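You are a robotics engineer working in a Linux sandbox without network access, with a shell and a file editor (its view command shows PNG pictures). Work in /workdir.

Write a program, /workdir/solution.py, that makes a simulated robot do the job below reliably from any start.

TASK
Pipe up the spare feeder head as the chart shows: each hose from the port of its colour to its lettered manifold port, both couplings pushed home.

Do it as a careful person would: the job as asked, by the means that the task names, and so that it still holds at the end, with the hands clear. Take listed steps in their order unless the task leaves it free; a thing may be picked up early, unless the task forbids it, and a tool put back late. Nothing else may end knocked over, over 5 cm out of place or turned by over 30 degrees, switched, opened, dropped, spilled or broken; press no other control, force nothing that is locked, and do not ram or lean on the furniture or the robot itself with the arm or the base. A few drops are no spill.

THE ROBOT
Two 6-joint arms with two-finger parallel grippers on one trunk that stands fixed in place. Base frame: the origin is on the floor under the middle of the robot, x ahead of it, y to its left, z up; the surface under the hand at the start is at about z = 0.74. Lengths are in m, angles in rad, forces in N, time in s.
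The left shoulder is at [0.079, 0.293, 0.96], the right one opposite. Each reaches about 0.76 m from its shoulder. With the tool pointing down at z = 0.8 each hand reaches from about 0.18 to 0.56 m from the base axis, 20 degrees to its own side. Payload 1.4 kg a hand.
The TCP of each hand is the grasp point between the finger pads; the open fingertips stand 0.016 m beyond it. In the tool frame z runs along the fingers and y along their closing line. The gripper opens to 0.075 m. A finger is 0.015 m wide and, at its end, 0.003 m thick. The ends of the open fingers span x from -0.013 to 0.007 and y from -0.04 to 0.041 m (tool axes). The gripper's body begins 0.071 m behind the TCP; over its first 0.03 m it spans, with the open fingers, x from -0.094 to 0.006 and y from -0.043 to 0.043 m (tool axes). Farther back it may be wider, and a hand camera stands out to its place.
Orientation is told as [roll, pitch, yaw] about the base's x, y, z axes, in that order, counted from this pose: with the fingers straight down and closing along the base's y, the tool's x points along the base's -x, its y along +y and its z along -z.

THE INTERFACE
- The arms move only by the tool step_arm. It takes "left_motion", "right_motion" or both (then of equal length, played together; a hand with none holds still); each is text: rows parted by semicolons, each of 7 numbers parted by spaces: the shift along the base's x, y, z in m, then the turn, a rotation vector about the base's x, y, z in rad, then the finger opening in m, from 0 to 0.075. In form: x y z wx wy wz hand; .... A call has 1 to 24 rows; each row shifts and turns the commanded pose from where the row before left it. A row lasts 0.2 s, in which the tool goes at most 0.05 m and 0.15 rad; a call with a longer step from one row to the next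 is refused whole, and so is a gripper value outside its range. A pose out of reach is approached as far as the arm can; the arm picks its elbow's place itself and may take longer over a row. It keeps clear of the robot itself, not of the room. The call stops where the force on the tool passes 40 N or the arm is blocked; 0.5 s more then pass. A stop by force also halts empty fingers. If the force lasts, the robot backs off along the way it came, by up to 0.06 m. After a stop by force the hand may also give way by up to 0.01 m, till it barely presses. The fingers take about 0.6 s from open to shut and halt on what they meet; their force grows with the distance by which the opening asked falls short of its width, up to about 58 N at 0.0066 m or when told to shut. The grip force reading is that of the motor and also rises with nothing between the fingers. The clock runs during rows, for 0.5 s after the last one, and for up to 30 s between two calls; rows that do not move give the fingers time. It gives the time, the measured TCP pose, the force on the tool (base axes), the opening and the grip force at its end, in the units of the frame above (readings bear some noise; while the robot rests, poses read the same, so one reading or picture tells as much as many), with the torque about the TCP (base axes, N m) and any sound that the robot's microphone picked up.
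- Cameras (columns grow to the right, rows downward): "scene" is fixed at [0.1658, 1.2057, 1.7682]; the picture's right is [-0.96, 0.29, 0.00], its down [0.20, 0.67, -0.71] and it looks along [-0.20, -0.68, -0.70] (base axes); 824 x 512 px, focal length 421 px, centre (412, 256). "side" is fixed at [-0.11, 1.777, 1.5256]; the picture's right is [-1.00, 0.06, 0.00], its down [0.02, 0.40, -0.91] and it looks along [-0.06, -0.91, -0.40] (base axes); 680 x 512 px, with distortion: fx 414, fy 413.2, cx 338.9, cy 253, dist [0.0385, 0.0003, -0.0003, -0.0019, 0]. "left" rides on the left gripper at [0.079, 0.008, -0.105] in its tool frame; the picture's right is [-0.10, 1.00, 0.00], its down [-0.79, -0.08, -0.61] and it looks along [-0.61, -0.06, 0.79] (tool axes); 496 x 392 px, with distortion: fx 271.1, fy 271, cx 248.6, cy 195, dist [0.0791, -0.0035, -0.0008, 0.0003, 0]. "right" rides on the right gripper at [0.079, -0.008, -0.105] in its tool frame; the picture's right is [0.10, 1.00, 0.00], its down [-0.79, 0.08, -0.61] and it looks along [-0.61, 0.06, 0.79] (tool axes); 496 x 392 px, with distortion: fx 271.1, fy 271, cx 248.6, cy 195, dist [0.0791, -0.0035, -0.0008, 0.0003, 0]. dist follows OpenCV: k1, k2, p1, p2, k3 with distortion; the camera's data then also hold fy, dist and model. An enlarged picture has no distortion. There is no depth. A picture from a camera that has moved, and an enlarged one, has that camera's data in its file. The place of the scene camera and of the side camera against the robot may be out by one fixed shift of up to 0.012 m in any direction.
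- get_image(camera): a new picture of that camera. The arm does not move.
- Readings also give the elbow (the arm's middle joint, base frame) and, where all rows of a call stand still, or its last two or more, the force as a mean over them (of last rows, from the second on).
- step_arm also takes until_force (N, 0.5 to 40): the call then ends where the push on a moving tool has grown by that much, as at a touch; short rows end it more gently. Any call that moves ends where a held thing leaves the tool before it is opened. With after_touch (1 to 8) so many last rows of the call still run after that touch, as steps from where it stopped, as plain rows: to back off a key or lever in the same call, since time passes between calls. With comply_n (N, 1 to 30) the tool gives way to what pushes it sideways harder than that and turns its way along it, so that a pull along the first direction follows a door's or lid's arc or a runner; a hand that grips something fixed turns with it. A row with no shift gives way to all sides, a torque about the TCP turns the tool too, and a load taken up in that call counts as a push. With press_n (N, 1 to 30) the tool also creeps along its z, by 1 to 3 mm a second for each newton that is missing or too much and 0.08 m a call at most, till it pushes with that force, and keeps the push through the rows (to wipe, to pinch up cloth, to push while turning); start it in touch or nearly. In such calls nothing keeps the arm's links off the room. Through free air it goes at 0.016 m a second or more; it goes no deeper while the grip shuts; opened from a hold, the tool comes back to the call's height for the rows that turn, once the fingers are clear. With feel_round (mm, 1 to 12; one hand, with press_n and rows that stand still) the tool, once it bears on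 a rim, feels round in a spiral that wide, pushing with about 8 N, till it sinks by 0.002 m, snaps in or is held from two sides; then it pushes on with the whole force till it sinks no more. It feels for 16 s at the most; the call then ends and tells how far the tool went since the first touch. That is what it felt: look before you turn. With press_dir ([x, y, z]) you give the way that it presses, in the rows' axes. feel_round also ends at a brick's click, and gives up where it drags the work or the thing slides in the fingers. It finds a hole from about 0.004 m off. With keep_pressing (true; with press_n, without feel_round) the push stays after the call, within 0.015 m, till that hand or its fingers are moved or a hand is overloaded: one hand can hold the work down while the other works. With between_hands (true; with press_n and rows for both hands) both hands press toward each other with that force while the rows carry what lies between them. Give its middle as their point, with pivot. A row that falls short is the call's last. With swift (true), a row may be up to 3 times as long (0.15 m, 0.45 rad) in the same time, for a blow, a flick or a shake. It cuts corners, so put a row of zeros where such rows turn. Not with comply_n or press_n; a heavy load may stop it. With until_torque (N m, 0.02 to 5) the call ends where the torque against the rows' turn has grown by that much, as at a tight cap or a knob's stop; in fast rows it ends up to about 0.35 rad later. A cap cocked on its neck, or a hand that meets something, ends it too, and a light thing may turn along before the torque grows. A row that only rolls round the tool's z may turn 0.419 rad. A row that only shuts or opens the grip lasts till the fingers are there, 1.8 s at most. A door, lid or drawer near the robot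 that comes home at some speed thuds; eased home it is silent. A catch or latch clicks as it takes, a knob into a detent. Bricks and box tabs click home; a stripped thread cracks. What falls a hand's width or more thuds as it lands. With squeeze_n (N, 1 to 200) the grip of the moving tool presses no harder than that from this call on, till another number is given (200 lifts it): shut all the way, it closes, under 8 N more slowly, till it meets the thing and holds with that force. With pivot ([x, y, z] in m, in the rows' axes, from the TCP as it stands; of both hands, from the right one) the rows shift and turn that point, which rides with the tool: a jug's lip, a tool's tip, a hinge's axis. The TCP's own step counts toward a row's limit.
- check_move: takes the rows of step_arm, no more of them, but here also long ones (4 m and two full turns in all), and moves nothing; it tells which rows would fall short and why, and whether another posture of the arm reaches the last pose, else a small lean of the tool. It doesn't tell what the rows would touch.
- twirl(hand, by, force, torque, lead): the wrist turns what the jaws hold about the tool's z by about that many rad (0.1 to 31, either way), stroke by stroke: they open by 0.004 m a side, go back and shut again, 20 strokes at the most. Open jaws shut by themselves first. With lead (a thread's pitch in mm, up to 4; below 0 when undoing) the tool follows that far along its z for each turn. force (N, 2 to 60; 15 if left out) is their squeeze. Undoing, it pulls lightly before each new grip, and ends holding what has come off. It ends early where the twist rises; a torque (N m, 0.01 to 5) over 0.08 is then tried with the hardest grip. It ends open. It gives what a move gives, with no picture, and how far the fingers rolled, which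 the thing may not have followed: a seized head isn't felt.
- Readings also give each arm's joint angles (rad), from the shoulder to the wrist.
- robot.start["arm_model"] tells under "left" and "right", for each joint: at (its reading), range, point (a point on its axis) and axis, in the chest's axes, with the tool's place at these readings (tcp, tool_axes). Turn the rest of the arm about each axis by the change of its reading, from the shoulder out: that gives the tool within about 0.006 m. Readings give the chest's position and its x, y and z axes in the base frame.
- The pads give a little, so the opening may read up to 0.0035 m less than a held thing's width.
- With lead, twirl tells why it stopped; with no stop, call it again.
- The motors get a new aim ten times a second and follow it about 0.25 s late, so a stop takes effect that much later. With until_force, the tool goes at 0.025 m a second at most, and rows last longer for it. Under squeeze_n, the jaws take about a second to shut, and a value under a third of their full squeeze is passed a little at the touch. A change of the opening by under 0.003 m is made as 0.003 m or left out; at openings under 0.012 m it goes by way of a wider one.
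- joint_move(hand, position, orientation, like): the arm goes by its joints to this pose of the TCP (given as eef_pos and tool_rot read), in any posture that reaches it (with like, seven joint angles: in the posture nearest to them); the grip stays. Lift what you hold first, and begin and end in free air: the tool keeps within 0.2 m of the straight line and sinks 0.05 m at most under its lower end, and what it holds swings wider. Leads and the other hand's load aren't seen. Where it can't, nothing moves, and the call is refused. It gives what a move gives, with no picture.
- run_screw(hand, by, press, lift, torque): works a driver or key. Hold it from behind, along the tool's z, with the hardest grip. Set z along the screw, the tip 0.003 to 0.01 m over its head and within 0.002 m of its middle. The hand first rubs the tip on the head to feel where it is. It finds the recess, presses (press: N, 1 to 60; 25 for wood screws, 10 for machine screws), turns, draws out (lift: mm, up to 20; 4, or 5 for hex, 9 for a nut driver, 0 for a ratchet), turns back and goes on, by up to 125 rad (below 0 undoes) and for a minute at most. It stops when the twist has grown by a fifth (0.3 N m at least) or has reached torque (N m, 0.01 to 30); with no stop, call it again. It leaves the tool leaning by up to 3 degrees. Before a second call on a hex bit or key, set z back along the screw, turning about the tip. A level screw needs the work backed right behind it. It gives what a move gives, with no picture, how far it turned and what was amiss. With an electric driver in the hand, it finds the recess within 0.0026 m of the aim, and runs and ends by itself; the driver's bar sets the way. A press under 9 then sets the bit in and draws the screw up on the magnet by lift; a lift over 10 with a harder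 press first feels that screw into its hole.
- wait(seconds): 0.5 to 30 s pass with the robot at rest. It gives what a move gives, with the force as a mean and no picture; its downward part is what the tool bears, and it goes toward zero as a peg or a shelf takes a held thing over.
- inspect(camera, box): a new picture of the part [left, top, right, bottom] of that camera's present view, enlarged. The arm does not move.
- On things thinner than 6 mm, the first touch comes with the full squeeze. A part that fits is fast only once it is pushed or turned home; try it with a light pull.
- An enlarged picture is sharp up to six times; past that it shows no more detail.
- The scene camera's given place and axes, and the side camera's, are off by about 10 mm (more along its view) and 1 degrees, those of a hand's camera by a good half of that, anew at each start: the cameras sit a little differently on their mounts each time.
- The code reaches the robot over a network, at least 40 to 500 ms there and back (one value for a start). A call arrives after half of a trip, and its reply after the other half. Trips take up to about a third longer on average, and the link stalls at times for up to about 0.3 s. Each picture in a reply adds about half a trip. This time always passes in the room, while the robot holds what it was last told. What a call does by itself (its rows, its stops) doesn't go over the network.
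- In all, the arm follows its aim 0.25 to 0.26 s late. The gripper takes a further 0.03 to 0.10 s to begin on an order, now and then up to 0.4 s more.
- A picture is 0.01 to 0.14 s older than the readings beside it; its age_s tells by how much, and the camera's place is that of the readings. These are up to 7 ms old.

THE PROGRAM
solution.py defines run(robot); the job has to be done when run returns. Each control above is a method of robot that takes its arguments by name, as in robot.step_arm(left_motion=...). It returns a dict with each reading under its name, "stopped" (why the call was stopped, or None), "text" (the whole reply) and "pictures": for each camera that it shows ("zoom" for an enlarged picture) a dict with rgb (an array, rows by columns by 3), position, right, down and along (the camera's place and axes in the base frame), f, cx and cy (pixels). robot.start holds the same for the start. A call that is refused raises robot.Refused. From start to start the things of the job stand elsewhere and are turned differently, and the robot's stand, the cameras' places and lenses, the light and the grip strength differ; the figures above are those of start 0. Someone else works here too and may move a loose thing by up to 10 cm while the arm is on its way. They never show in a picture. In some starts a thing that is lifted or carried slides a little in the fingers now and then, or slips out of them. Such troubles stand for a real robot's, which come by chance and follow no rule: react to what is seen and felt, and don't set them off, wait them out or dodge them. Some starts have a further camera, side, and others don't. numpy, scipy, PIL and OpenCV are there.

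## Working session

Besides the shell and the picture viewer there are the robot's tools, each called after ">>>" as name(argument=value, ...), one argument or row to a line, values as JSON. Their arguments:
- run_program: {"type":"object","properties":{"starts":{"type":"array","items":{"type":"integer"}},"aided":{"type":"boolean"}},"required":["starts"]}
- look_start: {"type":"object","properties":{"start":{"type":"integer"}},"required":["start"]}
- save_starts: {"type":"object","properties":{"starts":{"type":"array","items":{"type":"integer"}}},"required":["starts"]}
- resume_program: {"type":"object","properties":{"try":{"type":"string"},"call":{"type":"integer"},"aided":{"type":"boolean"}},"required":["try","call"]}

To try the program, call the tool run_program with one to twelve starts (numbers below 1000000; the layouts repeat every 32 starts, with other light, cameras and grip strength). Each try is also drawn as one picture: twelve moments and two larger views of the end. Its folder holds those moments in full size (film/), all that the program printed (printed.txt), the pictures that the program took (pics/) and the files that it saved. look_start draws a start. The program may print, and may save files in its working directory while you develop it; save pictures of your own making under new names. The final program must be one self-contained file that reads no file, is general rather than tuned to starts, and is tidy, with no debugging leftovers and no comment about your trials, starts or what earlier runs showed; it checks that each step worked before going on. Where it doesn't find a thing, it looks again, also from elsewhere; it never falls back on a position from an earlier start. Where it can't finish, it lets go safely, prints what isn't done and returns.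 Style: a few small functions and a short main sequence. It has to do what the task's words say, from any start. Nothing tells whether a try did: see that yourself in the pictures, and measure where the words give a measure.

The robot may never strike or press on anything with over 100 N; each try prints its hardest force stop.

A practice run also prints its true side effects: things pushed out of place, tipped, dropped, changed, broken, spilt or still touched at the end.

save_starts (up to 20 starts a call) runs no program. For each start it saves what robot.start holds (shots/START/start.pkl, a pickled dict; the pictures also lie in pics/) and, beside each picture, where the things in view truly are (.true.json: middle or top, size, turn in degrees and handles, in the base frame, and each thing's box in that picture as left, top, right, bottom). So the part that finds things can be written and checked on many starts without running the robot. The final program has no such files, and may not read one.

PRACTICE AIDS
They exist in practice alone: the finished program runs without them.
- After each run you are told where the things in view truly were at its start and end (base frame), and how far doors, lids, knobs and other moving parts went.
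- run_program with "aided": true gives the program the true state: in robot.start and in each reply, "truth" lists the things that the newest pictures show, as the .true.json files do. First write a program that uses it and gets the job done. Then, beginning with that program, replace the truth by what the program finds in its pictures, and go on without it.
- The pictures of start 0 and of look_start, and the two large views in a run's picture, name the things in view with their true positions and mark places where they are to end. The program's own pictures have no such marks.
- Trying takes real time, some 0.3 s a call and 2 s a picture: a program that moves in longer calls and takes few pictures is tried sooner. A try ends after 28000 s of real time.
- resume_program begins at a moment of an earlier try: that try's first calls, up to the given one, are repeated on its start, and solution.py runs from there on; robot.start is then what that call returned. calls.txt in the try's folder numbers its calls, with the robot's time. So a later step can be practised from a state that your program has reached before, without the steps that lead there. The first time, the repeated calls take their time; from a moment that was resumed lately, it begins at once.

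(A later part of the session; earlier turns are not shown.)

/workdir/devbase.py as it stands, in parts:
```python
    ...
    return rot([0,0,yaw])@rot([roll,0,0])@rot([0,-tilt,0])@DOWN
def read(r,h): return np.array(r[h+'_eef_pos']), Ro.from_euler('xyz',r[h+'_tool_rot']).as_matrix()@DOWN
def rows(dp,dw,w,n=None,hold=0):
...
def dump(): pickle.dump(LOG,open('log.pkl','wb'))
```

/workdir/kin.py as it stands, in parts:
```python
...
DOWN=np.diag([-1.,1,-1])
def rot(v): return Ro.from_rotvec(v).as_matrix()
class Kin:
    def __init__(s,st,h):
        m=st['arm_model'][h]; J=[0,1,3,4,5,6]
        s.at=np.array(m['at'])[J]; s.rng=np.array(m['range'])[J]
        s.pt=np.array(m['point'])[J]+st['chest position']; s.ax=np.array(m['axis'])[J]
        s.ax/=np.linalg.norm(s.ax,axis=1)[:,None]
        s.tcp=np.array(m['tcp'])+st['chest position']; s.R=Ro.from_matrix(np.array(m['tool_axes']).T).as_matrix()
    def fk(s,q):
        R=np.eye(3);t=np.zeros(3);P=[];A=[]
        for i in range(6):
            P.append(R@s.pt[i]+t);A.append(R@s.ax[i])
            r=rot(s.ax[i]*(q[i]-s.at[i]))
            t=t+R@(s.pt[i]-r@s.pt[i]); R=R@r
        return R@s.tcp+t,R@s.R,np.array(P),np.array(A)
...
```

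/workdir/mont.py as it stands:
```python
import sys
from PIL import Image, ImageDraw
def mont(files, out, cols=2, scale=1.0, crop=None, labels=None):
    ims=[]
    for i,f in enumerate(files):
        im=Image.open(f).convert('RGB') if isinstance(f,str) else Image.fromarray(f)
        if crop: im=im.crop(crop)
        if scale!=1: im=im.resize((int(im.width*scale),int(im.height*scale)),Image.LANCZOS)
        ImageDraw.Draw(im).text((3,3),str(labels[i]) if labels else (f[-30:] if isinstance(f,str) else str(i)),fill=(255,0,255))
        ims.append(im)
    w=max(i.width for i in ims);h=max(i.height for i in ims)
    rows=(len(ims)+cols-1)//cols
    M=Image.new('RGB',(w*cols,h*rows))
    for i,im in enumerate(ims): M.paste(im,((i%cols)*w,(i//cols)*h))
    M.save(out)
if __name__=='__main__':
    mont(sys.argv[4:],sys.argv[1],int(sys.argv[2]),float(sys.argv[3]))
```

View /workdir/v/a.png

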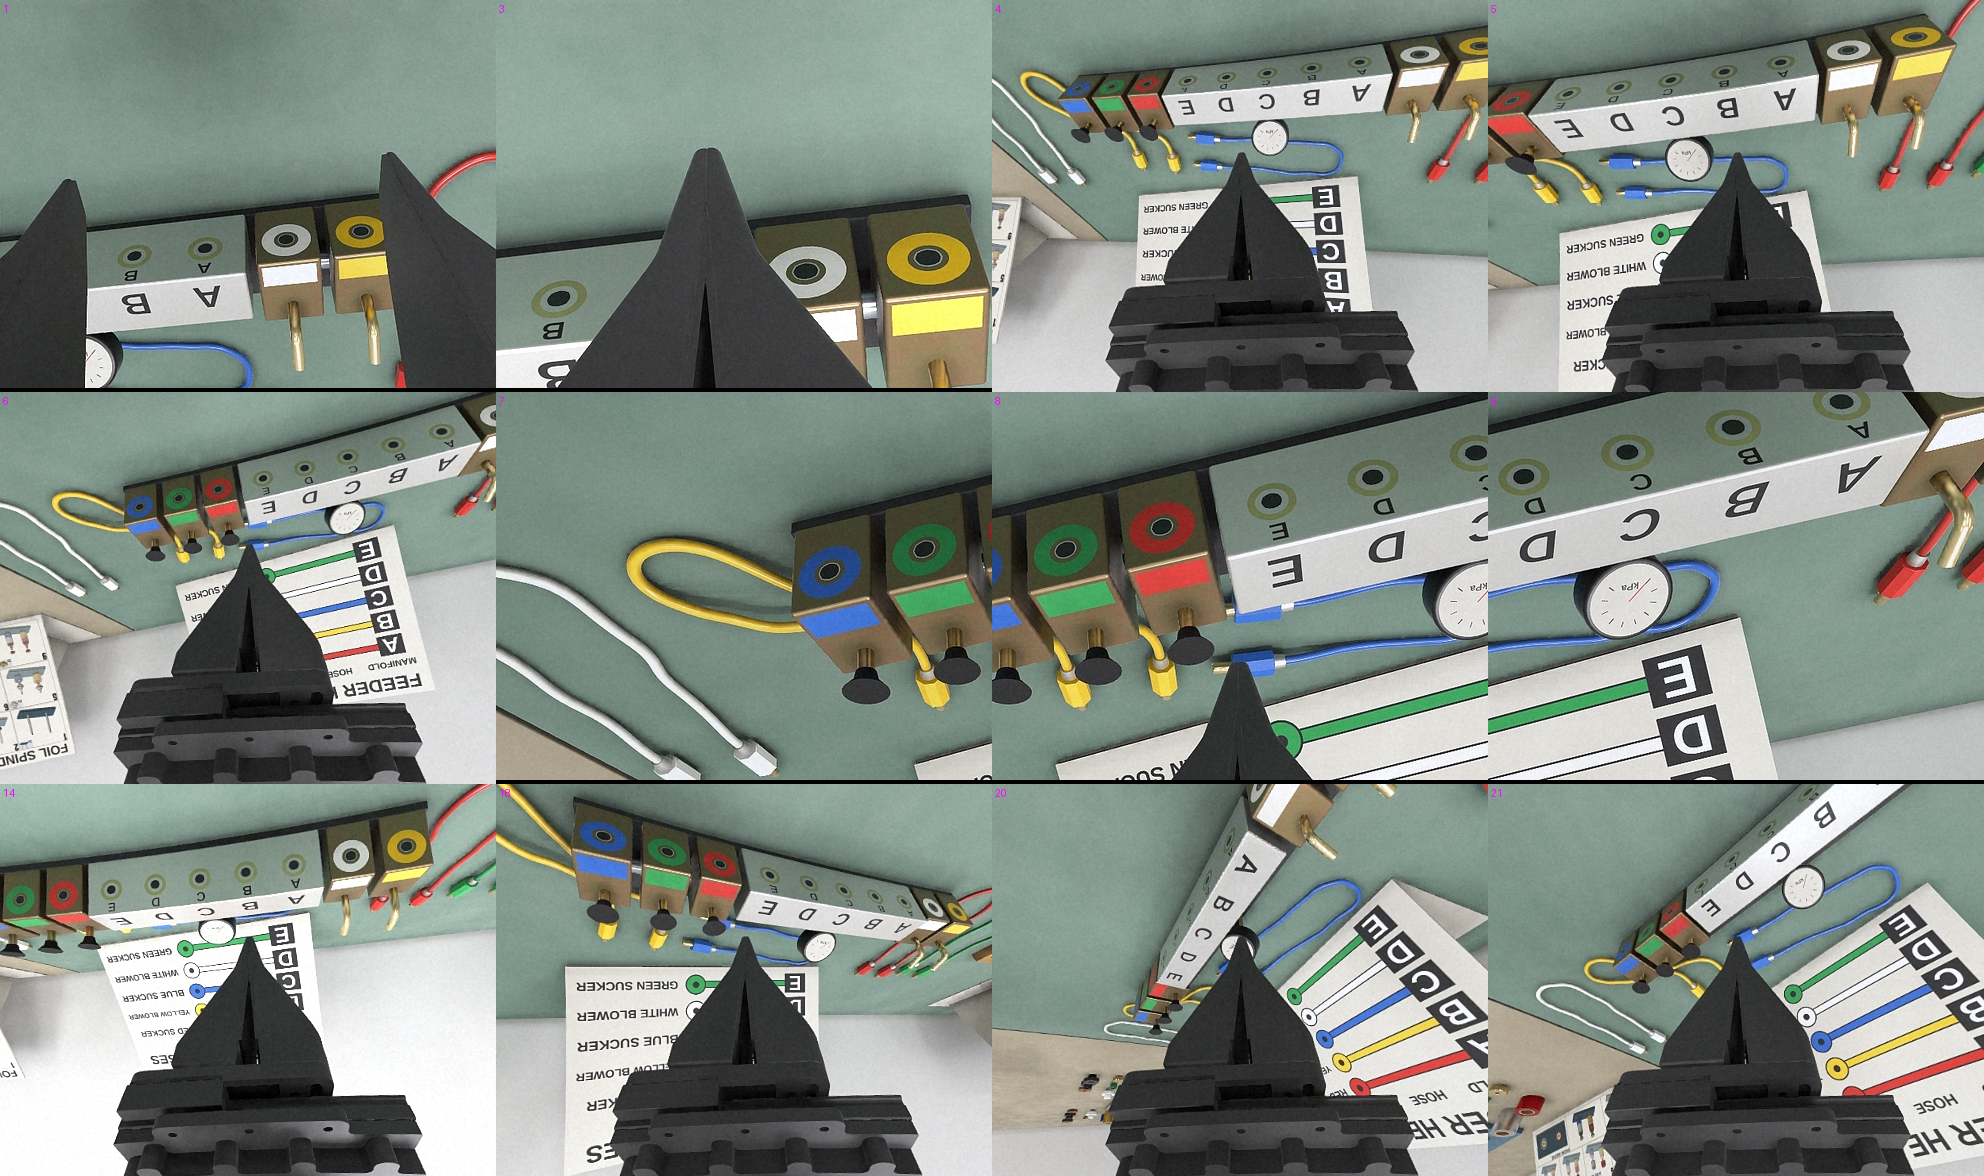

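```bash
cd /workdir; cat > ba.py <<'E'
import sys,pickle,numpy as np,cv2
from kin import *
from scipy.sparse import lil_matrix
def K(p): return np.array([[p['f'],0,p['cx']],[0,p.get('fy',p['f']),p['cy']],[0,0,1]])
def norm(p,uv): return cv2.undistortPoints(np.array(uv,float).reshape(-1,1,2),K(p),np.array(p.get('dist',np.zeros(5)),float)).reshape(-1,2)
def camR(p): return Ro.from_matrix(np.array([p['right'],p['down'],p['along']]).T).as_matrix()
def run(s):
    L=pickle.load(open(f'runs/004_start{s}/log.pkl','rb'))[1:]
    V=[];last=None
    for t,r in L:
        k,p=list(r['pictures'].items())[0]
        if r[t+'_width']>0.01: continue
        if k!='zoom': V.append(dict(h=t,r=r,pics=[p]))
        else: V[-1]['pics'].append(p)
    sift=cv2.SIFT_create(3000,contrastThreshold=0.015)
    for v in V:
        P=[];D=[];W=[]
        for p in v['pics']:
            g=cv2.cvtColor(p['rgb'],cv2.COLOR_RGB2GRAY)
            g=cv2.resize(g,None,fx=2,fy=2,interpolation=cv2.INTER_CUBIC)
            kp,d=sift.detectAndCompute(g,None)
            if not kp: continue
            n=norm(p,[((np.array(k.pt)-.25+.5)/2-.5) for k in kp])
            ok=~((n[:,1]>-0.2)&(np.abs(n[:,0])<0.07+0.75*(n[:,1]+.2)))&(np.array([k.size for k in kp])/p['f']<0.09)
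            P+=list(n[ok]);D+=list(d[ok])
        v['P']=np.array(P);v['D']=np.array(D);v['R']=camR(v['pics'][0]);v['c']=np.array(v['pics'][0]['position'])
    par={}
    def find(a):
        while par.setdefault(a,a)!=a: a=par[a]
        return a
    bf=cv2.BFMatcher()
    for i in range(len(V)):
        for j in range(i):
            m=[a for a,b in bf.knnMatch(V[i]['D'],V[j]['D'],k=2) if a.distance<.7*b.distance]
            if len(m)<15: continue
            a=V[i]['P'][[x.queryIdx for x in m]];b=V[j]['P'][[x.trainIdx for x in m]]
            E,ok=cv2.findEssentialMat(a,b,np.eye(3),cv2.RANSAC,.999,.7/271)
            if ok is None or ok.sum()<14: continue
            for x,o in zip(m,ok.ravel()):
                if o: par[find((i,x.queryIdx))]=find((j,x.trainIdx))
    T={}
    for a in list(par): T.setdefault(find(a),[]).append(a)
    X=[];obs=[]
    for t in T.values():
        if len(t)<3 or len({a[0] for a in t})<len(t): continue
        A=np.zeros((3,3));b=np.zeros(3)
        for i,k in t:
            d=V[i]['R']@np.r_[V[i]['P'][k],1];d/=np.linalg.norm(d);M=np.eye(3)-np.outer(d,d);A+=M;b+=M@V[i]['c']
        x=np.linalg.solve(A,b)
        if not(.35<x[0]<1.1 and .65<x[2]<1.1): continue
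        e=[np.linalg.norm((lambda c:c[:2]/c[2])(V[i]['R'].T@(x-V[i]['c']))-V[i]['P'][k]) for i,k in t]
        if max(e)>.12: continue
        obs+=[(i,len(X),*V[i]['P'][k]) for i,k in t];X.append(x)
    obs=np.array(obs);X=np.array(X);n=len(V)
    R0=np.array([v['R'] for v in V]);C0=np.array([v['c'] for v in V])
    C=C0.copy();R=R0.copy()
    ci=obs[:,0].astype(int);pi=obs[:,1].astype(int)
    from scipy.sparse import coo_matrix,eye
    from scipy.sparse.linalg import spsolve
    def sk(v):
        z=np.zeros(len(v));return np.array([[z,-v[:,2],v[:,1]],[v[:,2],z,-v[:,0]],[-v[:,1],v[:,0],z]]).transpose(2,0,1)
    for it in range(40):
        d=X[pi]-C[ci];c=np.einsum('nji,nj->ni',R[ci],d);e=(c[:,:2]/c[:,2:]-obs[:,2:])*271
        Jp=np.zeros((len(c),2,3));Jp[:,0,0]=Jp[:,1,1]=1/c[:,2];Jp[:,:,2]=-c[:,:2]/c[:,2:]**2;Jp=271*Jp@R[ci].transpose(0,2,1)
        sc=max(.4,10*.7**it);w=1/np.sqrt(1+(e**2).sum(1)/sc**2)/.4
        J=np.concatenate([-Jp,Jp@sk(d),Jp],2)*w[:,None,None]
        cols=np.concatenate([ci[:,None]*6+np.arange(6),6*n+pi[:,None]*3+np.arange(3)],1)
        Js=coo_matrix((J.ravel(),(np.repeat(np.arange(2*len(c)),9),np.repeat(cols[:,None],2,1).ravel())),shape=(2*len(c),6*n+3*len(X))).tocsr()
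        pw=np.r_[np.tile([1/.015]*3+[1/.06]*3,n),np.full(3*len(X),1e-0)]**2
        pe=np.r_[np.c_[C-C0,Ro.from_matrix(R@R0.transpose(0,2,1)).as_rotvec()].ravel(),np.zeros(3*len(X))]
        from scipy.sparse import diags
        dx=-spsolve((Js.T@Js+diags(pw+1e2)).tocsc(),Js.T@(e*w[:,None]).ravel()+pw*pe)
        dc=dx[:6*n].reshape(n,6);C+=dc[:,:3];R=Ro.from_rotvec(dc[:,3:]).as_matrix()@R;X+=dx[6*n:].reshape(-1,3)
    en=np.linalg.norm(e,axis=1);print(s,len(X),len(obs),'median px',np.median(en))
    for i,v in enumerate(V):
        v['Rt']=R[i];v['ct']=C[i];v['n']=((ci==i)&(en<1)).sum()
        p,Rr=read(v['r'],v['h']);tcp=C[i]+R[i]@R0[i].T@(p-C0[i])
        print(v['h'][0],v['n'],'cam',np.round((C[i]-C0[i])*1000,1),'tcp',np.round((tcp-p)*1000,1),np.round(np.degrees(Ro.from_matrix(R[i]@R0[i].T).as_rotvec()),2),np.round(np.array(v['r'][v['h']+'_joint angles'])[[0,1,3,4,5,6]],2))
        del v['D']
    pickle.dump((V,X),open(f'ba{s}.pkl','wb'))
def read(r,h): return np.array(r[h+'_eef_pos']), Ro.from_euler('xyz',r[h+'_tool_rot']).as_matrix()@DOWN
if __name__=='__main__':
    for s in sys.argv[1:]: run(s)
E
time python3 ba.py 8 14 21
```

```text
8 453 1771 median px 0.14240885629101127
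l 30 cam [-5.9  0.3  1.2] tcp [-2.1 -5.1  4.9] [-1.72 -2.33 -1.59] [-0.    0.17  1.77  1.21  1.57 -0.  ]
l 91 cam [-3.2  2.1  3.5] tcp [-0.4 -3.   8.3] [-1.48 -2.4  -1.71] [0.25 0.43 1.34 1.18 1.48 0.26]
l 107 cam [-5.   3.4  1.9] tcp [-2.3 -1.9  5.5] [-1.57 -1.94 -1.69] [0.16 0.6  1.33 1.04 1.59 0.16]
l 61 cam [-4.7 -8.7  8.4] tcp [ -4.4 -14.3   9.4] [-1.61 -0.46 -1.86] [0.72 0.38 1.53 0.97 1.94 0.64]
l 77 cam [-8.4 -0.   6.1] tcp [-7.2 -3.8 10.6] [-0.5  -2.03 -1.59] [0.33 0.22 2.04 0.36 1.62 0.36]
l 56 cam [-12.8  -2.8   8.1] tcp [-12.3  -6.7  12. ] [-0.03 -1.73 -1.75] [ 0.27 -0.13  2.45  0.14  1.74  0.22]
l 94 cam [-3.9 -8.7  7.3] tcp [ -2.2 -13.9   5.3] [-1.95  0.03 -1.72] [0.72 0.89 0.81 1.43 2.03 1.2 ]
l 76 cam [-5.1  2.8  3.9] tcp [-4.3 -0.2  9.4] [-0.63 -2.82 -1.47] [ 0.13  0.27  1.79  0.7   1.29 -0.3 ]
l 46 cam [-3.8  2.1  3.1] tcp [-3.3 -1.1  7.1] [-0.97 -2.32 -1.76] [ 0.04  0.46  1.43  1.06  1.37 -0.82]
l 47 cam [ 1.6 -2.4  2.7] tcp [ 1.7 -9.   6. ] [-2.4  -1.01 -1.94] [ 0.42  0.78  0.75  1.53  1.64 -0.09]
l 141 cam [-5.4  5.   3.6] tcp [-2.1  0.7  8.1] [-1.   -2.44 -1.57] [0.13 0.35 1.45 1.09 1.47 0.35]
l 46 cam [-13.5  -0.5   6.4] tcp [-12.6  -3.9  10.4] [ 0.44 -1.72 -1.58] [ 0.14  0.16  2.33 -0.03  1.75  0.17]
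l 58 cam [-10.3  -3.6   8.2] tcp [-11.   -7.   11.9] [-0.17 -1.73 -1.65] [ 0.43  0.23  2.26 -0.04  1.72 -0.1 ]
r 13 cam [ 13.7   9.2 -11.3] tcp [ 13.4   5.3 -11.8] [-0.7   0.32 -1.91] [-0.    0.16  1.76  1.22  1.57 -0.  ]
r 41 cam [ 9.3 -1.9 -8.3] tcp [  7.   -2.9 -11.7] [-0.17  1.78 -0.42] [0.85 0.96 0.51 1.53 1.91 0.8 ]
r 73 cam [ 9.1 -2.8 -8.4] tcp [  6.8  -3.7 -12.8] [-0.11  2.22 -0.39] [0.78 0.7  1.2  0.87 1.8  0.56]
r 63 cam [11.6 -2.1 -3.3] tcp [ 9.4 -2.9 -7.7] [-0.13  2.38 -0.39] [0.55 0.27 1.71 0.72 1.52 0.25]
r 127 cam [ 7.5 -0.9 -7.5] tcp [  5.4  -1.  -11.5] [ 0.1   2.27 -0.07] [0.73 0.54 1.58 0.53 1.78 0.12]
r 111 cam [ 7.4 -0.9 -4.1] tcp [ 5.7 -1.5 -8.6] [-0.28  2.78 -0.26] [ 0.6   0.35  1.82  0.37  1.47 -0.14]
r 97 cam [ 6.7  5.1 -7.7] tcp [  5.5   3.  -10.8] [-1.12  2.02 -0.97] [ 0.43  1.03  0.46  1.51  1.3  -0.58]
r 95 cam [  7.9   3.2 -10.8] tcp [  5.7   1.8 -13.4] [-0.71  1.86 -0.39] [ 0.49  1.03  0.43  1.53  1.39 -0.43]
r 68 cam [ 7.4  2.1 -2.7] tcp [ 6.4  1.6 -8.4] [ 0.04  2.94 -0.29] [ 0.63  0.56  1.9  -0.06  1.67  0.1 ]
14 370 1410 median px 0.14137353218721183
l 13 cam [ 1.9 -0.2  2.1] tcp [ 1.8 -0.4  2. ] [-0.9   0.14  1.03] [-0.    0.17  1.76  1.22  1.57  0.  ]
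l 82 cam [2.5 0.  0.5] tcp [2.2 0.4 0.1] [-0.09  0.28  0.31] [0.26 0.44 1.33 1.17 1.48 0.28]
l 66 cam [2.9 1.8 2.6] tcp [2.2 1.8 1.9] [-0.46  0.44  0.46] [0.16 0.61 1.33 1.04 1.59 0.16]
l 71 cam [4.7 4.6 1.3] tcp [ 3.8  5.5 -0.5] [0.55 0.88 0.15] [0.73 0.38 1.54 0.97 1.95 0.65]
l 58 cam [3.5 3.9 3.7] tcp [3.  4.2 2.4] [0.19 0.6  0.06] [0.33 0.22 2.05 0.34 1.62 0.36]
l 53 cam [3.2 2.3 6.2] tcp [2.9 1.5 4.9] [ 0.04  0.57 -0.36] [ 0.28 -0.11  2.45  0.13  1.74  0.22]
l 79 cam [3.2 9.2 0.4] tcp [ 1.8 10.4 -0.7] [0.66 1.05 0.31] [0.72 0.88 0.82 1.42 2.03 1.2 ]
l 59 cam [ 2.5 -2.5  3.3] tcp [ 2.7 -2.3  3.3] [-0.49  0.35  0.44] [ 0.13  0.28  1.8   0.7   1.29 -0.3 ]
l 40 cam [ 0.5 -6.3  2.6] tcp [ 0.6 -7.3  3.6] [-0.95  0.29  0.32] [ 0.04  0.47  1.42  1.07  1.38 -0.81]
l 62 cam [ 2.8 -1.8 -1.1] tcp [ 2.1 -1.8 -1.6] [-0.28  0.55  0.36] [ 0.42  0.78  0.76  1.52  1.64 -0.1 ]
l 108 cam [2.8 2.2 1.6] tcp [2.3 2.7 0.9] [-0.22  0.36  0.46] [0.13 0.36 1.43 1.11 1.48 0.34]
l 50 cam [2.4 3.3 7.4] tcp [2.2 2.6 6.4] [-0.16  0.44 -0.28] [ 0.13  0.15  2.34 -0.02  1.75  0.16]
l 37 cam [4.4 1.  5.7] tcp [3.7 0.3 4.2] [ 0.13  0.65 -0.39] [ 0.43  0.22  2.27 -0.04  1.72 -0.1 ]
r 10 cam [-1.2 -0.2 -6.1] tcp [-0.9  0.8 -5.8] [-0.58 -0.27  1.49] [ 0.    0.16  1.78  1.2   1.57 -0.  ]
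r 56 cam [-8.2 -3.6 -5. ] tcp [-6.8 -3.4 -2.8] [-1.63 -1.18  1.12] [0.85 0.96 0.52 1.52 1.9  0.8 ]
r 49 cam [-7.  -2.7 -5.3] tcp [-6.2 -3.  -3.9] [-1.61 -1.13  0.73] [0.78 0.71 1.19 0.88 1.81 0.56]
r 37 cam [-5.2 -1.5 -4.1] tcp [-4.7 -2.3 -3.9] [-1.47 -0.87  0.41] [0.55 0.27 1.7  0.72 1.52 0.25]
r 71 cam [-4.4 -2.5 -3. ] tcp [-4.3 -2.4 -2.7] [-1.24 -0.94  0.7 ] [0.73 0.53 1.6  0.53 1.78 0.12]
r 101 cam [-2.9 -1.8 -3.7] tcp [-2.7 -2.2 -4.3] [-1.16 -0.88  0.28] [ 0.6   0.35  1.82  0.38  1.46 -0.15]
r 83 cam [-2.1 -2.3 -1.9] tcp [-3.3 -2.8 -3. ] [-0.8  -0.47  1.06] [ 0.43  1.03  0.46  1.52  1.31 -0.58]
r 83 cam [-3.6 -1.5 -2.6] tcp [-4.8 -2.  -3.8] [-0.91 -0.53  1.22] [ 0.47  1.03  0.44  1.53  1.36 -0.48]
r 18 cam [-2.8 -1.3 -4.4] tcp [-2.7 -1.5 -4.2] [-1.09 -0.79  0.11] [ 0.6   0.56  1.93 -0.1   1.63  0.05]
21 370 1432 median px 0.13138478136016912
l 26 cam [-0.6 -1.7 -1.2] tcp [-2.3 -4.1 -2.3] [-0.77  0.85 -0.67] [-0.    0.16  1.76  1.22  1.57  0.  ]
l 62 cam [-0.2  2.  -1.7] tcp [-2.3  0.9 -3.7] [ 0.21  1.16 -0.88] [0.25 0.43 1.34 1.17 1.48 0.27]
l 65 cam [0.1 3.1 1. ] tcp [-2.3  1.3 -1.4] [-0.33  1.46 -0.75] [0.16 0.59 1.35 1.03 1.6  0.17]
l 47 cam [ 4.4  8.1 -0.8] tcp [ 2.7  8.3 -3.7] [ 1.81  1.47 -0.91] [0.73 0.39 1.52 0.97 1.95 0.64]
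l 50 cam [ 3.3  5.2 -0.5] tcp [ 2.   4.4 -3.3] [ 1.02  1.25 -0.82] [0.33 0.22 2.03 0.36 1.62 0.36]
l 44 cam [3.3 3.2 1.3] tcp [ 2.2  0.9 -2.2] [ 0.84  1.52 -1.25] [ 0.28 -0.13  2.45  0.15  1.75  0.22]
l 91 cam [-0.1 12.7 -0.5] tcp [-1.4 13.7 -1.7] [ 1.64  1.66 -0.47] [0.72 0.88 0.82 1.42 2.03 1.2 ]
l 43 cam [ 4.2 -3.1 -0.7] tcp [ 2.3 -4.1 -2.5] [ 0.14  0.99 -0.72] [ 0.13  0.27  1.79  0.71  1.29 -0.3 ]
l 28 cam [ 3.5 -8.5 -1. ] tcp [  0.5 -10.3  -1.3] [-0.63  1.19 -0.89] [ 0.04  0.46  1.43  1.07  1.37 -0.82]
l 45 cam [ 4.   1.  -1.2] tcp [ 1.   0.3 -3.3] [ 0.18  1.44 -0.75] [ 0.42  0.77  0.76  1.51  1.64 -0.1 ]
l 114 cam [-1.6  3.3 -2.2] tcp [-3.5  2.  -4.3] [-0.1   1.23 -0.71] [0.13 0.36 1.44 1.1  1.47 0.34]
l 42 cam [1.7 4.4 3.4] tcp [0.9 2.4 0. ] [ 0.54  1.52 -1.01] [ 0.14  0.16  2.35 -0.05  1.75  0.16]
l 28 cam [7.7 1.7 3.7] tcp [ 5.8  0.4 -0.3] [ 1.41  1.33 -1.09] [ 0.43  0.23  2.27 -0.05  1.72 -0.1 ]
r 9 cam [ 1.8 -1.6 -3. ] tcp [ 4.2  2.5 -0.8] [ 0.22 -1.54  2.6 ] [0.   0.16 1.76 1.22 1.57 0.  ]
r 42 cam [-6.  -6.5 -1.4] tcp [-5.5 -3.5 -0.6] [-1.17 -0.42  2.32] [0.85 0.98 0.49 1.54 1.91 0.8 ]
r 51 cam [-3.9 -7.  -0.8] tcp [-3.9 -4.   0.6] [-1.32 -1.02  2.23] [0.78 0.7  1.2  0.87 1.81 0.56]
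r 62 cam [-3.3 -4.4  0.2] tcp [-3.8 -1.4  2.3] [-0.96 -1.68  2.22] [0.55 0.27 1.71 0.72 1.53 0.25]
r 112 cam [-2.6 -5.   1.1] tcp [-3.7 -1.8  2.6] [-1.12 -1.53  2.32] [0.73 0.54 1.58 0.54 1.78 0.12]
r 105 cam [-1.6 -3.2  0.8] tcp [-3.2 -1.   2.8] [-0.83 -2.4   1.99] [ 0.6   0.35  1.83  0.37  1.46 -0.15]
r 88 cam [-7.1  0.8  1.3] tcp [-6.9  2.2  3.3] [ 0.24 -2.5   1.81] [ 0.43  1.03  0.47  1.51  1.31 -0.58]
r 87 cam [-7.1  0.9  0.1] tcp [-7.2  2.8  2.1] [ 0.11 -2.23  2.06] [ 0.49  1.03  0.43  1.53  1.39 -0.43]
r 40 cam [ 0.1 -5.4  2.1] tcp [-1.3 -2.3  4.6] [-1.41 -2.16  1.9 ] [ 0.62  0.56  1.9  -0.06  1.67  0.1 ]
real	2m43.935s
user	3m32.921s
sys	0m2.086s
```

```bash
cd /workdir; cat > fit1.py <<'E'
from kin import *
from ba import camR,read
import sys
def grav(k,q):
    p,R,P,A=k.fk(q)
    pts=[(P[1]+P[2])/2,(P[2]+P[3])/2,(P[3]+P[4])/2,P[5],(P[5]+p)/2]; m=[1.4,1.0,.45,.4,.7]
    return np.array([sum(m[j]*9.81*np.cross(pts[j]-P[i],[0,0,-1])@A[i] for j in range(5) if j+1>=i) for i in range(6)])
for s in [8,14,21]:
    V,X=pickle.load(open(f'ba{s}.pkl','rb'));st=pickle.load(open(f'shots/{s}/start.pkl','rb'))
    V=[v for v in V if v['n']>35]
    ks={h:Kin(st,h) for h in ('left','right')}
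    for v in V:
        q=np.array(v['r'][v['h']+'_joint angles'])[[0,1,3,4,5,6]];p,R,P,A=ks[v['h']].fk(q);v['PA']=(P,A);v['g']=grav(ks[v['h']],q)
        v['fkerr']=p-v['r'][v['h']+'_eef_pos']
    if s==8: print(np.round([np.r_[v['fkerr']*1000,v['g']] for v in V],2))
    def res(x,mode):
        out=[]
        for v in V:
            o=7+18*(v['h']=='right');d=x[o:o+6]+(x[o+12:o+18]*v['g'] if mode>0 else 0);P,A=v['PA']
            R=v['R']@rot(x[o+9:o+12]);c=v['c']+v['R']@x[o+6:o+9]
            for i in range(5,-1,-1):
                r=rot(A[i]*d[i]);R=r@R;c=P[i]+r@(c-P[i])
            G=rot(x[3:6]);ct=(1+x[6])*G@(v['ct']-[.5,.1,.77])+[.5,.1,.77]+x[:3]
            out.append(np.r_[(c-ct)*1000,np.degrees(Ro.from_matrix(R@(G@v['Rt']).T).as_rotvec())*4])
        pr=np.r_[[.1]*3,[.2]*3,.1,np.tile([.03]*6+[.005,.005,.01]+[.01]*3+[.003,.003,.003,.02,.02,.02],2)]
        return np.r_[np.ravel(out),x/pr*.7]
    for mode in (0,1):
        o=least_squares(res,np.zeros(43),args=(mode,));e=o.fun[:-43].reshape(-1,6)
        print(s,mode,'rms',np.sqrt((e**2).mean(0))/[1,1,1,4,4,4],'G',o.x[:7])
        for a in (7,25): print('   dq',np.degrees(o.x[a:a+6]).round(2),'m',(o.x[a+6:a+9]*1000).round(1),np.degrees(o.x[a+9:a+12]).round(2),'c',np.degrees(o.x[a+12:a+18]).round(2))
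    print((e/[1,1,1,4,4,4]).round(1)) if s==8 else 0
    pickle.dump(o.x[:7],open(f'G{s}.pkl','wb'))
E
python3 fit1.py
```

```text
[[-0.4  -0.03  0.02  0.    8.85  5.37  0.3   0.11 -0.02]
 [-0.35  0.52 -0.05  0.   10.04  5.27  0.23  0.   -0.  ]
 [ 0.06  0.74 -0.48  0.    8.58  5.48  0.43 -0.21  0.02]
 [ 0.16 -0.2   0.6   0.    7.27  5.45  0.86  0.01 -0.02]
 [-0.28  0.47 -0.24  0.    4.42  5.48  1.07 -0.08 -0.  ]
 [-0.28  0.3  -0.59  0.   11.63  5.1   0.06 -0.24  0.02]
 [ 0.15 -0.23  0.48  0.    7.78  5.5   0.59  0.17 -0.02]
 [-0.33  0.29 -0.25  0.    9.12  5.36  0.31  0.05 -0.  ]
 [ 0.48  0.63  0.35  0.   10.87  4.96  0.09 -0.07  0.01]
 [ 0.3  -0.03  0.75  0.    8.36  5.46  0.39  0.13 -0.03]
 [-0.11  0.5   0.03  0.    6.37  5.    1.06 -0.1   0.01]
 [-0.33 -0.11 -0.27  0.    6.96  5.01  1.08 -0.11  0.03]
 [-0.18 -0.02  0.49  0.   11.92  5.01  0.23 -0.17  0.02]
 [ 0.18  0.27  0.52  0.   11.09  5.65  0.6  -0.11 -0.  ]
 [ 0.17 -0.12 -0.36  0.    7.97  5.73  0.72  0.07 -0.02]
 [ 0.61 -0.29  0.12  0.    9.95  5.61  0.78 -0.13  0.02]
 [-0.34 -0.49 -0.19  0.    8.6   5.68  0.94  0.05 -0.  ]
 [-0.07  0.18  0.3   0.   12.26  5.02  0.2   0.14 -0.02]
 [-0.18  0.16  0.19  0.   12.2   4.98  0.22  0.09 -0.02]
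 [ 0.73  0.04  0.29  0.    9.67  5.18  1.16 -0.05  0.  ]]
8 0 rms [0.2852 0.9464 0.8203 0.1179 0.1447 0.1933] G [ 0.0102 -0.0041  0.0036  0.0064 -0.0132 -0.0442 -0.0121]
   dq [ 0.66  0.44  0.16 -3.15 -0.77 -3.14] m [ 1.1  8.9 -5. ] [-0.25 -0.64 -0.09] c [ 0. -0. -0.  0. -0. -0.]
   dq [-1.13  0.75  0.04 -0.19 -0.41  1.89] m [ 0.5  1.4 10.8] [ 0.67 -0.29  0.01] c [0. 0. 0. 0. 0. 0.]
8 1 rms [0.3725 0.7968 0.7752 0.0973 0.0888 0.164 ] G [ 0.0086 -0.0059  0.0047  0.006  -0.0118 -0.0483 -0.0111]
   dq [ 0.88  0.12 -0.1  -2.94 -0.76 -3.13] m [ 1.1  9.4 -5.5] [-0.31 -0.66 -0.1 ] c [ 0.    0.03  0.03  0.12  0.81 -0.52]
   dq [-1.21 -0.73 -1.22  0.21 -0.37  2.05] m [ 1.1 -0.2 11.2] [ 0.36 -0.29  0.01] c [-0.    0.1   0.22  0.7   1.59 -0.3 ]
[[ 0.1  0.4 -0.2 -0.   0.1  0. ]
 [ 0.1 -0.2  0.1  0.2  0.  -0. ]
 [ 0.   0.3  0.1 -0.1 -0.   0.1]
 [-0.1 -0.1 -0.2  0.  -0.1 -0.1]
 [ 0.   0.   0.4  0.2 -0.1  0.1]
 [ 0.1 -0.2  0.6 -0.   0.   0.2]
 [ 0.3  0.  -0.2 -0.1  0.1 -0.2]
 [-0.1  0.2 -0.2 -0.1  0.1  0. ]
 [-0.2 -0.1 -0.5  0.1 -0.1  0.2]
 [-0.4 -0.7 -0.1  0.  -0.1 -0.1]
 [-0.5  0.   0.5  0.1  0.1 -0.1]
 [ 0.5  0.1 -0.5 -0.   0.  -0.1]
 [ 0.5 -1.  -0.1  0.1 -0.1 -0.2]
 [-0.4  0.9  0.9 -0.   0.  -0. ]
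 [-0.6  0.6  0.4 -0.1 -0.  -0. ]
 [ 0.4  0.3  0.8 -0.1  0.1 -0.2]
 [-0.7  1.7 -0.  -0.  -0.1 -0. ]
 [ 0.6 -0.7 -1.4  0.1  0.   0.4]
 [-0.2  0.9  1.5 -0.2  0.1 -0.2]
 [ 0.4 -2.4 -2.2  0.1 -0.2  0.3]]
14 0 rms [0.3622 0.407  0.4694 0.0876 0.0887 0.1174] G [ 0.0014 -0.0045 -0.0104 -0.0134  0.0118 -0.0043  0.0119]
   dq [-0.35  0.59  0.24  0.42 -1.46 -0.09] m [2.6 2.4 7.2] [-0.38  0.12  0.02] c [-0. -0. -0.  0.  0.  0.]
   dq [ 0.43  1.15 -0.34  0.67  1.54 -0.67] m [-1.7 -5.  -4.1] [-0.45 -0.08 -0.09] c [0. 0. 0. 0. 0. 0.]
14 1 rms [0.3256 0.4044 0.4125 0.0562 0.0526 0.1008] G [ 0.0003 -0.0041 -0.0109 -0.0127  0.0147 -0.0039  0.0117]
   dq [-0.37  0.31 -0.15  0.58 -1.43 -0.08] m [2.6 2.  7.6] [-0.48  0.12  0.01] c [ 0.    0.03  0.06  0.34  1.05 -0.37]
   dq [ 0.46  1.   -0.59  0.78  1.42 -0.62] m [-1.7 -4.9 -3.8] [-0.52 -0.09 -0.09] c [0.   0.02 0.05 0.02 0.62 0.14]
21 0 rms [0.4766 0.6794 0.5721 0.154  0.0862 0.158 ] G [-0.0022  0.0113 -0.0173 -0.0018  0.0351  0.0073  0.0114]
   dq [-1.27  1.25  0.2   1.77 -1.02 -1.52] m [ 7.1 -0.4  8.9] [ 0.09 -0.08 -0.1 ] c [-0. -0.  0. -0.  0. -0.]
   dq [ 0.65  0.69  0.31 -0.35 -1.22 -1.85] m [ 1.8 -1.4  4.9] [ 0.09 -0.63 -0.79] c [0. 0. 0. 0. 0. 0.]
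21 1 rms [0.4327 0.6171 0.5559 0.086  0.0797 0.1142] G [-0.0037  0.0125 -0.0184 -0.0014  0.0389  0.009   0.0111]
   dq [-1.37  0.88 -0.05  1.99 -1.   -1.5 ] m [ 7.3 -1.1  9.6] [-0.09 -0.12 -0.13] c [-0.    0.04  0.04  0.37  1.51 -0.13]
   dq [ 0.75  0.94  0.16 -0.19 -1.33 -1.8 ] m [ 1.8 -0.8  5.3] [-0.12 -0.64 -0.79] c [ 0.   -0.    0.02  0.    1.56 -0.49]
```

```bash
cd /workdir
cat > geo1.py <<'E'
from kin import *
from ba import *
from mont import mont
def load(s):
    V,X=pickle.load(open(f'ba{s}.pkl','rb'));x=pickle.load(open(f'G{s}.pkl','rb'));G=rot(x[3:6])
    T=lambda p:(1+x[6])*(p-[.5,.1,.77])@G.T+[.5,.1,.77]+x[:3]
    V=[v for v in V if v['n']>35]
    for v in V: v['ct']=T(v['ct']);v['Rt']=G@v['Rt']
    return V,T(X)
def proj(v,p,X):
    c=(X-v['ct'])@v['Rt'];x,y=c[...,0]/c[...,2],c[...,1]/c[...,2]
    k=p.get('dist',np.zeros(5));r=x*x+y*y;g=1+k[0]*r+k[1]*r*r
    return np.stack([p['f']*(x*g+2*k[2]*x*y+k[3]*(r+2*x*x))+p['cx'],p.get('fy',p['f'])*(y*g+k[2]*(r+2*y*y)+2*k[3]*x*y)+p['cy']],-1)
def samp(v,p,X):
    uv=proj(v,p,X).astype(np.float32);return cv2.remap(p['rgb'],uv[...,0],uv[...,1],cv2.INTER_CUBIC)
def blobs(p):
    g=cv2.cvtColor(p['rgb'],cv2.COLOR_RGB2GRAY).astype(np.float32)
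    g=cv2.resize(g,None,fx=3,fy=3,interpolation=cv2.INTER_CUBIC)
    m=cv2.MSER_create(4,60,4000,0.4);out=[]
    for r in m.detectRegions(np.clip(g,0,255).astype(np.uint8))[0]:
        c=r.mean(0);C=np.cov(r.T);w=np.linalg.eigvalsh(C)
        if len(r)/(4*np.pi*np.sqrt(w[0]*w[1]))>.975 and w[0]/w[1]>.15 and g[int(c[1]),int(c[0])]<70: out.append((c+.5)/3-.5)
    return np.array(out)
if __name__=='__main__':
  for s in (8,14,21):
    V,X=load(s)
    D=[]
    for v in V:
        b=blobs(v['pics'][0]);n=np.c_[norm(v['pics'][0],b),np.ones(len(b))]@v['Rt'].T;D.append(n/np.linalg.norm(n,axis=1)[:,None])
    def tri(l):
        A=sum(np.eye(3)-np.outer(d,d) for c,d in l);return np.linalg.solve(A,sum((np.eye(3)-np.outer(d,d))@c for c,d in l))
    found=[]
    for i,j in [(0,4),(1,3),(2,6),(3,5),(4,5),(0,2),(9,4),(9,10),(4,1),(2,3)]:
        for a in D[i]:
            for b in D[j]:
                x=tri([(V[i]['ct'],a),(V[j]['ct'],b)])
                if not(.44<x[0]<.58 and .75<x[2]<.8): continue
                for it in range(2):
                    l=[]
                    for v,d in zip(V,D):
                        e=np.linalg.norm(np.cross(d,x-v['ct']),axis=1)
                        if e.min()<.0008: l.append((v['ct'],d[e.argmin()]))
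                    if len(l)<3: break
                    x=tri(l)
                if len(l)>=5 and all(np.linalg.norm(x-f)>.004 for f in found): found.append(x)
    F=np.array(sorted(found,key=lambda f:-f[1]));print(s,F.T)
    print(np.linalg.norm(np.diff(F,axis=0),axis=1)*1000)
    pickle.dump(F,open(f'F{s}.pkl','wb'))
E
python3 geo1.py
```

```text
8 [[ 0.4889  0.488   0.4869  0.4861  0.4853  0.4845  0.4836  0.4828  0.482   0.4812]
 [ 0.3501  0.3047  0.2544  0.2095  0.1644  0.1194  0.0743  0.0244 -0.0206 -0.0656]
 [ 0.774   0.7744  0.7749  0.7751  0.7753  0.7756  0.7759  0.7763  0.7765  0.7767]]
[45.417  50.2919 44.9543 45.0727 45.0247 45.1066 49.9659 44.9934 44.9335]
14 [[ 0.4726  0.4726  0.4724  0.4724  0.4725  0.4726  0.4725  0.4727  0.4729]
 [ 0.3563  0.311   0.2607  0.2156  0.1705  0.1254  0.0803  0.0301 -0.0149]
 [ 0.7752  0.7754  0.7755  0.7757  0.7758  0.7759  0.776   0.776   0.7759]]
[45.2676 50.3127 45.1476 45.111  45.0982 45.0573 50.178  45.0734]
21 [[ 0.4637  0.4645  0.4652  0.466   0.4669  0.4676  0.4683  0.4693  0.4701]
 [ 0.3657  0.3207  0.2705  0.2255  0.1805  0.1356  0.0907  0.0409 -0.004 ]
 [ 0.7713  0.7713  0.7715  0.7714  0.7715  0.7715  0.7715  0.7715  0.7716]]
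[45.0647 50.1702 44.9874 45.0025 44.9307 44.9011 49.8392 44.8839]/workdir/geo1.py:22: RuntimeWarning: divide by zero encountered in scalar divide
  if len(r)/(4*np.pi*np.sqrt(w[0]*w[1]))>.975 and w[0]/w[1]>.15 and g[int(c[1]),int(c[0])]<70: out.append((c+.5)/3-.5)
```

```bash
cd /workdir; cat > geo2.py <<'E'
from geo1 import *
s=8;V,X=load(s);F=pickle.load(open(f'F{s}.pkl','rb'))
o=F[4];ey=F[0]-F[-1];ey/=np.linalg.norm(ey);ex=np.cross(ey,[0,0,1]);ex/=np.linalg.norm(ex);ez=np.cross(ex,ey);B=np.array([ex,ey,ez])
L=(X-o)@B.T
t=L[(np.abs(L[:,1])<.11)&(L[:,0]>.003)&(L[:,0]<.035)&(L[:,2]>0)];print('top pts',len(t),np.median(t[:,2]),np.polyfit(t[:,0],t[:,2],1))
zt=np.median(t[:,2])
print('high pts');print(np.round(L[(L[:,2]>zt+.006)&(L[:,0]<.11)]*1000).astype(int).T)
ch=L[(L[:,0]>.15)&(np.abs(L[:,1])<.25)&(L[:,2]>-.02)];print('chart',np.polyfit(ch[:,2],ch[:,0],1),np.percentile(ch,[2,98],axis=0))
def grid(im,x0,y0,sx,sy):
    im=im.copy()
    for k in range(-30,30):
        c=int(round((k*.01-x0)/sx));r=int(round((k*.01-y0)/sy))
        if 0<=c<im.shape[1]: im[:6 if k%5 else 14,c]=(255,0,255)
        if 0<=r<im.shape[0]: im[r,::12]=(255,0,255) if k else (0,255,255)
    return im
px=.00027
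ys=np.arange(.23,-.27,-px)
out=[]
def comp(vs,P):
    best=None
    for v in vs:
        for p in v['pics']:
            uv=proj(v,p,P);ok=(uv[...,0]>0)&(uv[...,0]<495)&(uv[...,1]>0)&(uv[...,1]<387)
            im=samp(v,p,P)
            if best is None: best=im
            else: best[ok]=im[ok]
    return best
zs=np.arange(.06,-.045,-px);Y,Z=np.meshgrid(ys,zs)
out.append(grid(comp([V[2],V[4]],o+Y[...,None]*ey+Z[...,None]*ez),.23,.06,-px,-px))
xs=np.arange(.11,-.02,-px);Y,Xx=np.meshgrid(ys,xs)
out.append(grid(comp([V[8],V[0],V[1]],o+Y[...,None]*ey+Xx[...,None]*ex+zt*ez),.23,.11,-px,-px))
cv2.imwrite('v/a.png',np.vstack(out)[...,::-1])
E
python3 geo2.py
```

```text
top pts 51 0.025704463158407728 [-0.6256  0.0341]
high pts
[[  54   54   55   55   58   58  -43   44  -75  -58   58   39  -49]
 [   3    5    4    5  140  140    6 -220  -54 -184  141 -227   55]
 [  32   33   33   33   53   53  114   48  127   90   53   36  106]]
chart [0.4658 0.2597] [[ 0.2308 -0.2468 -0.0177]
 [ 0.3434  0.0982  0.169 ]]
```

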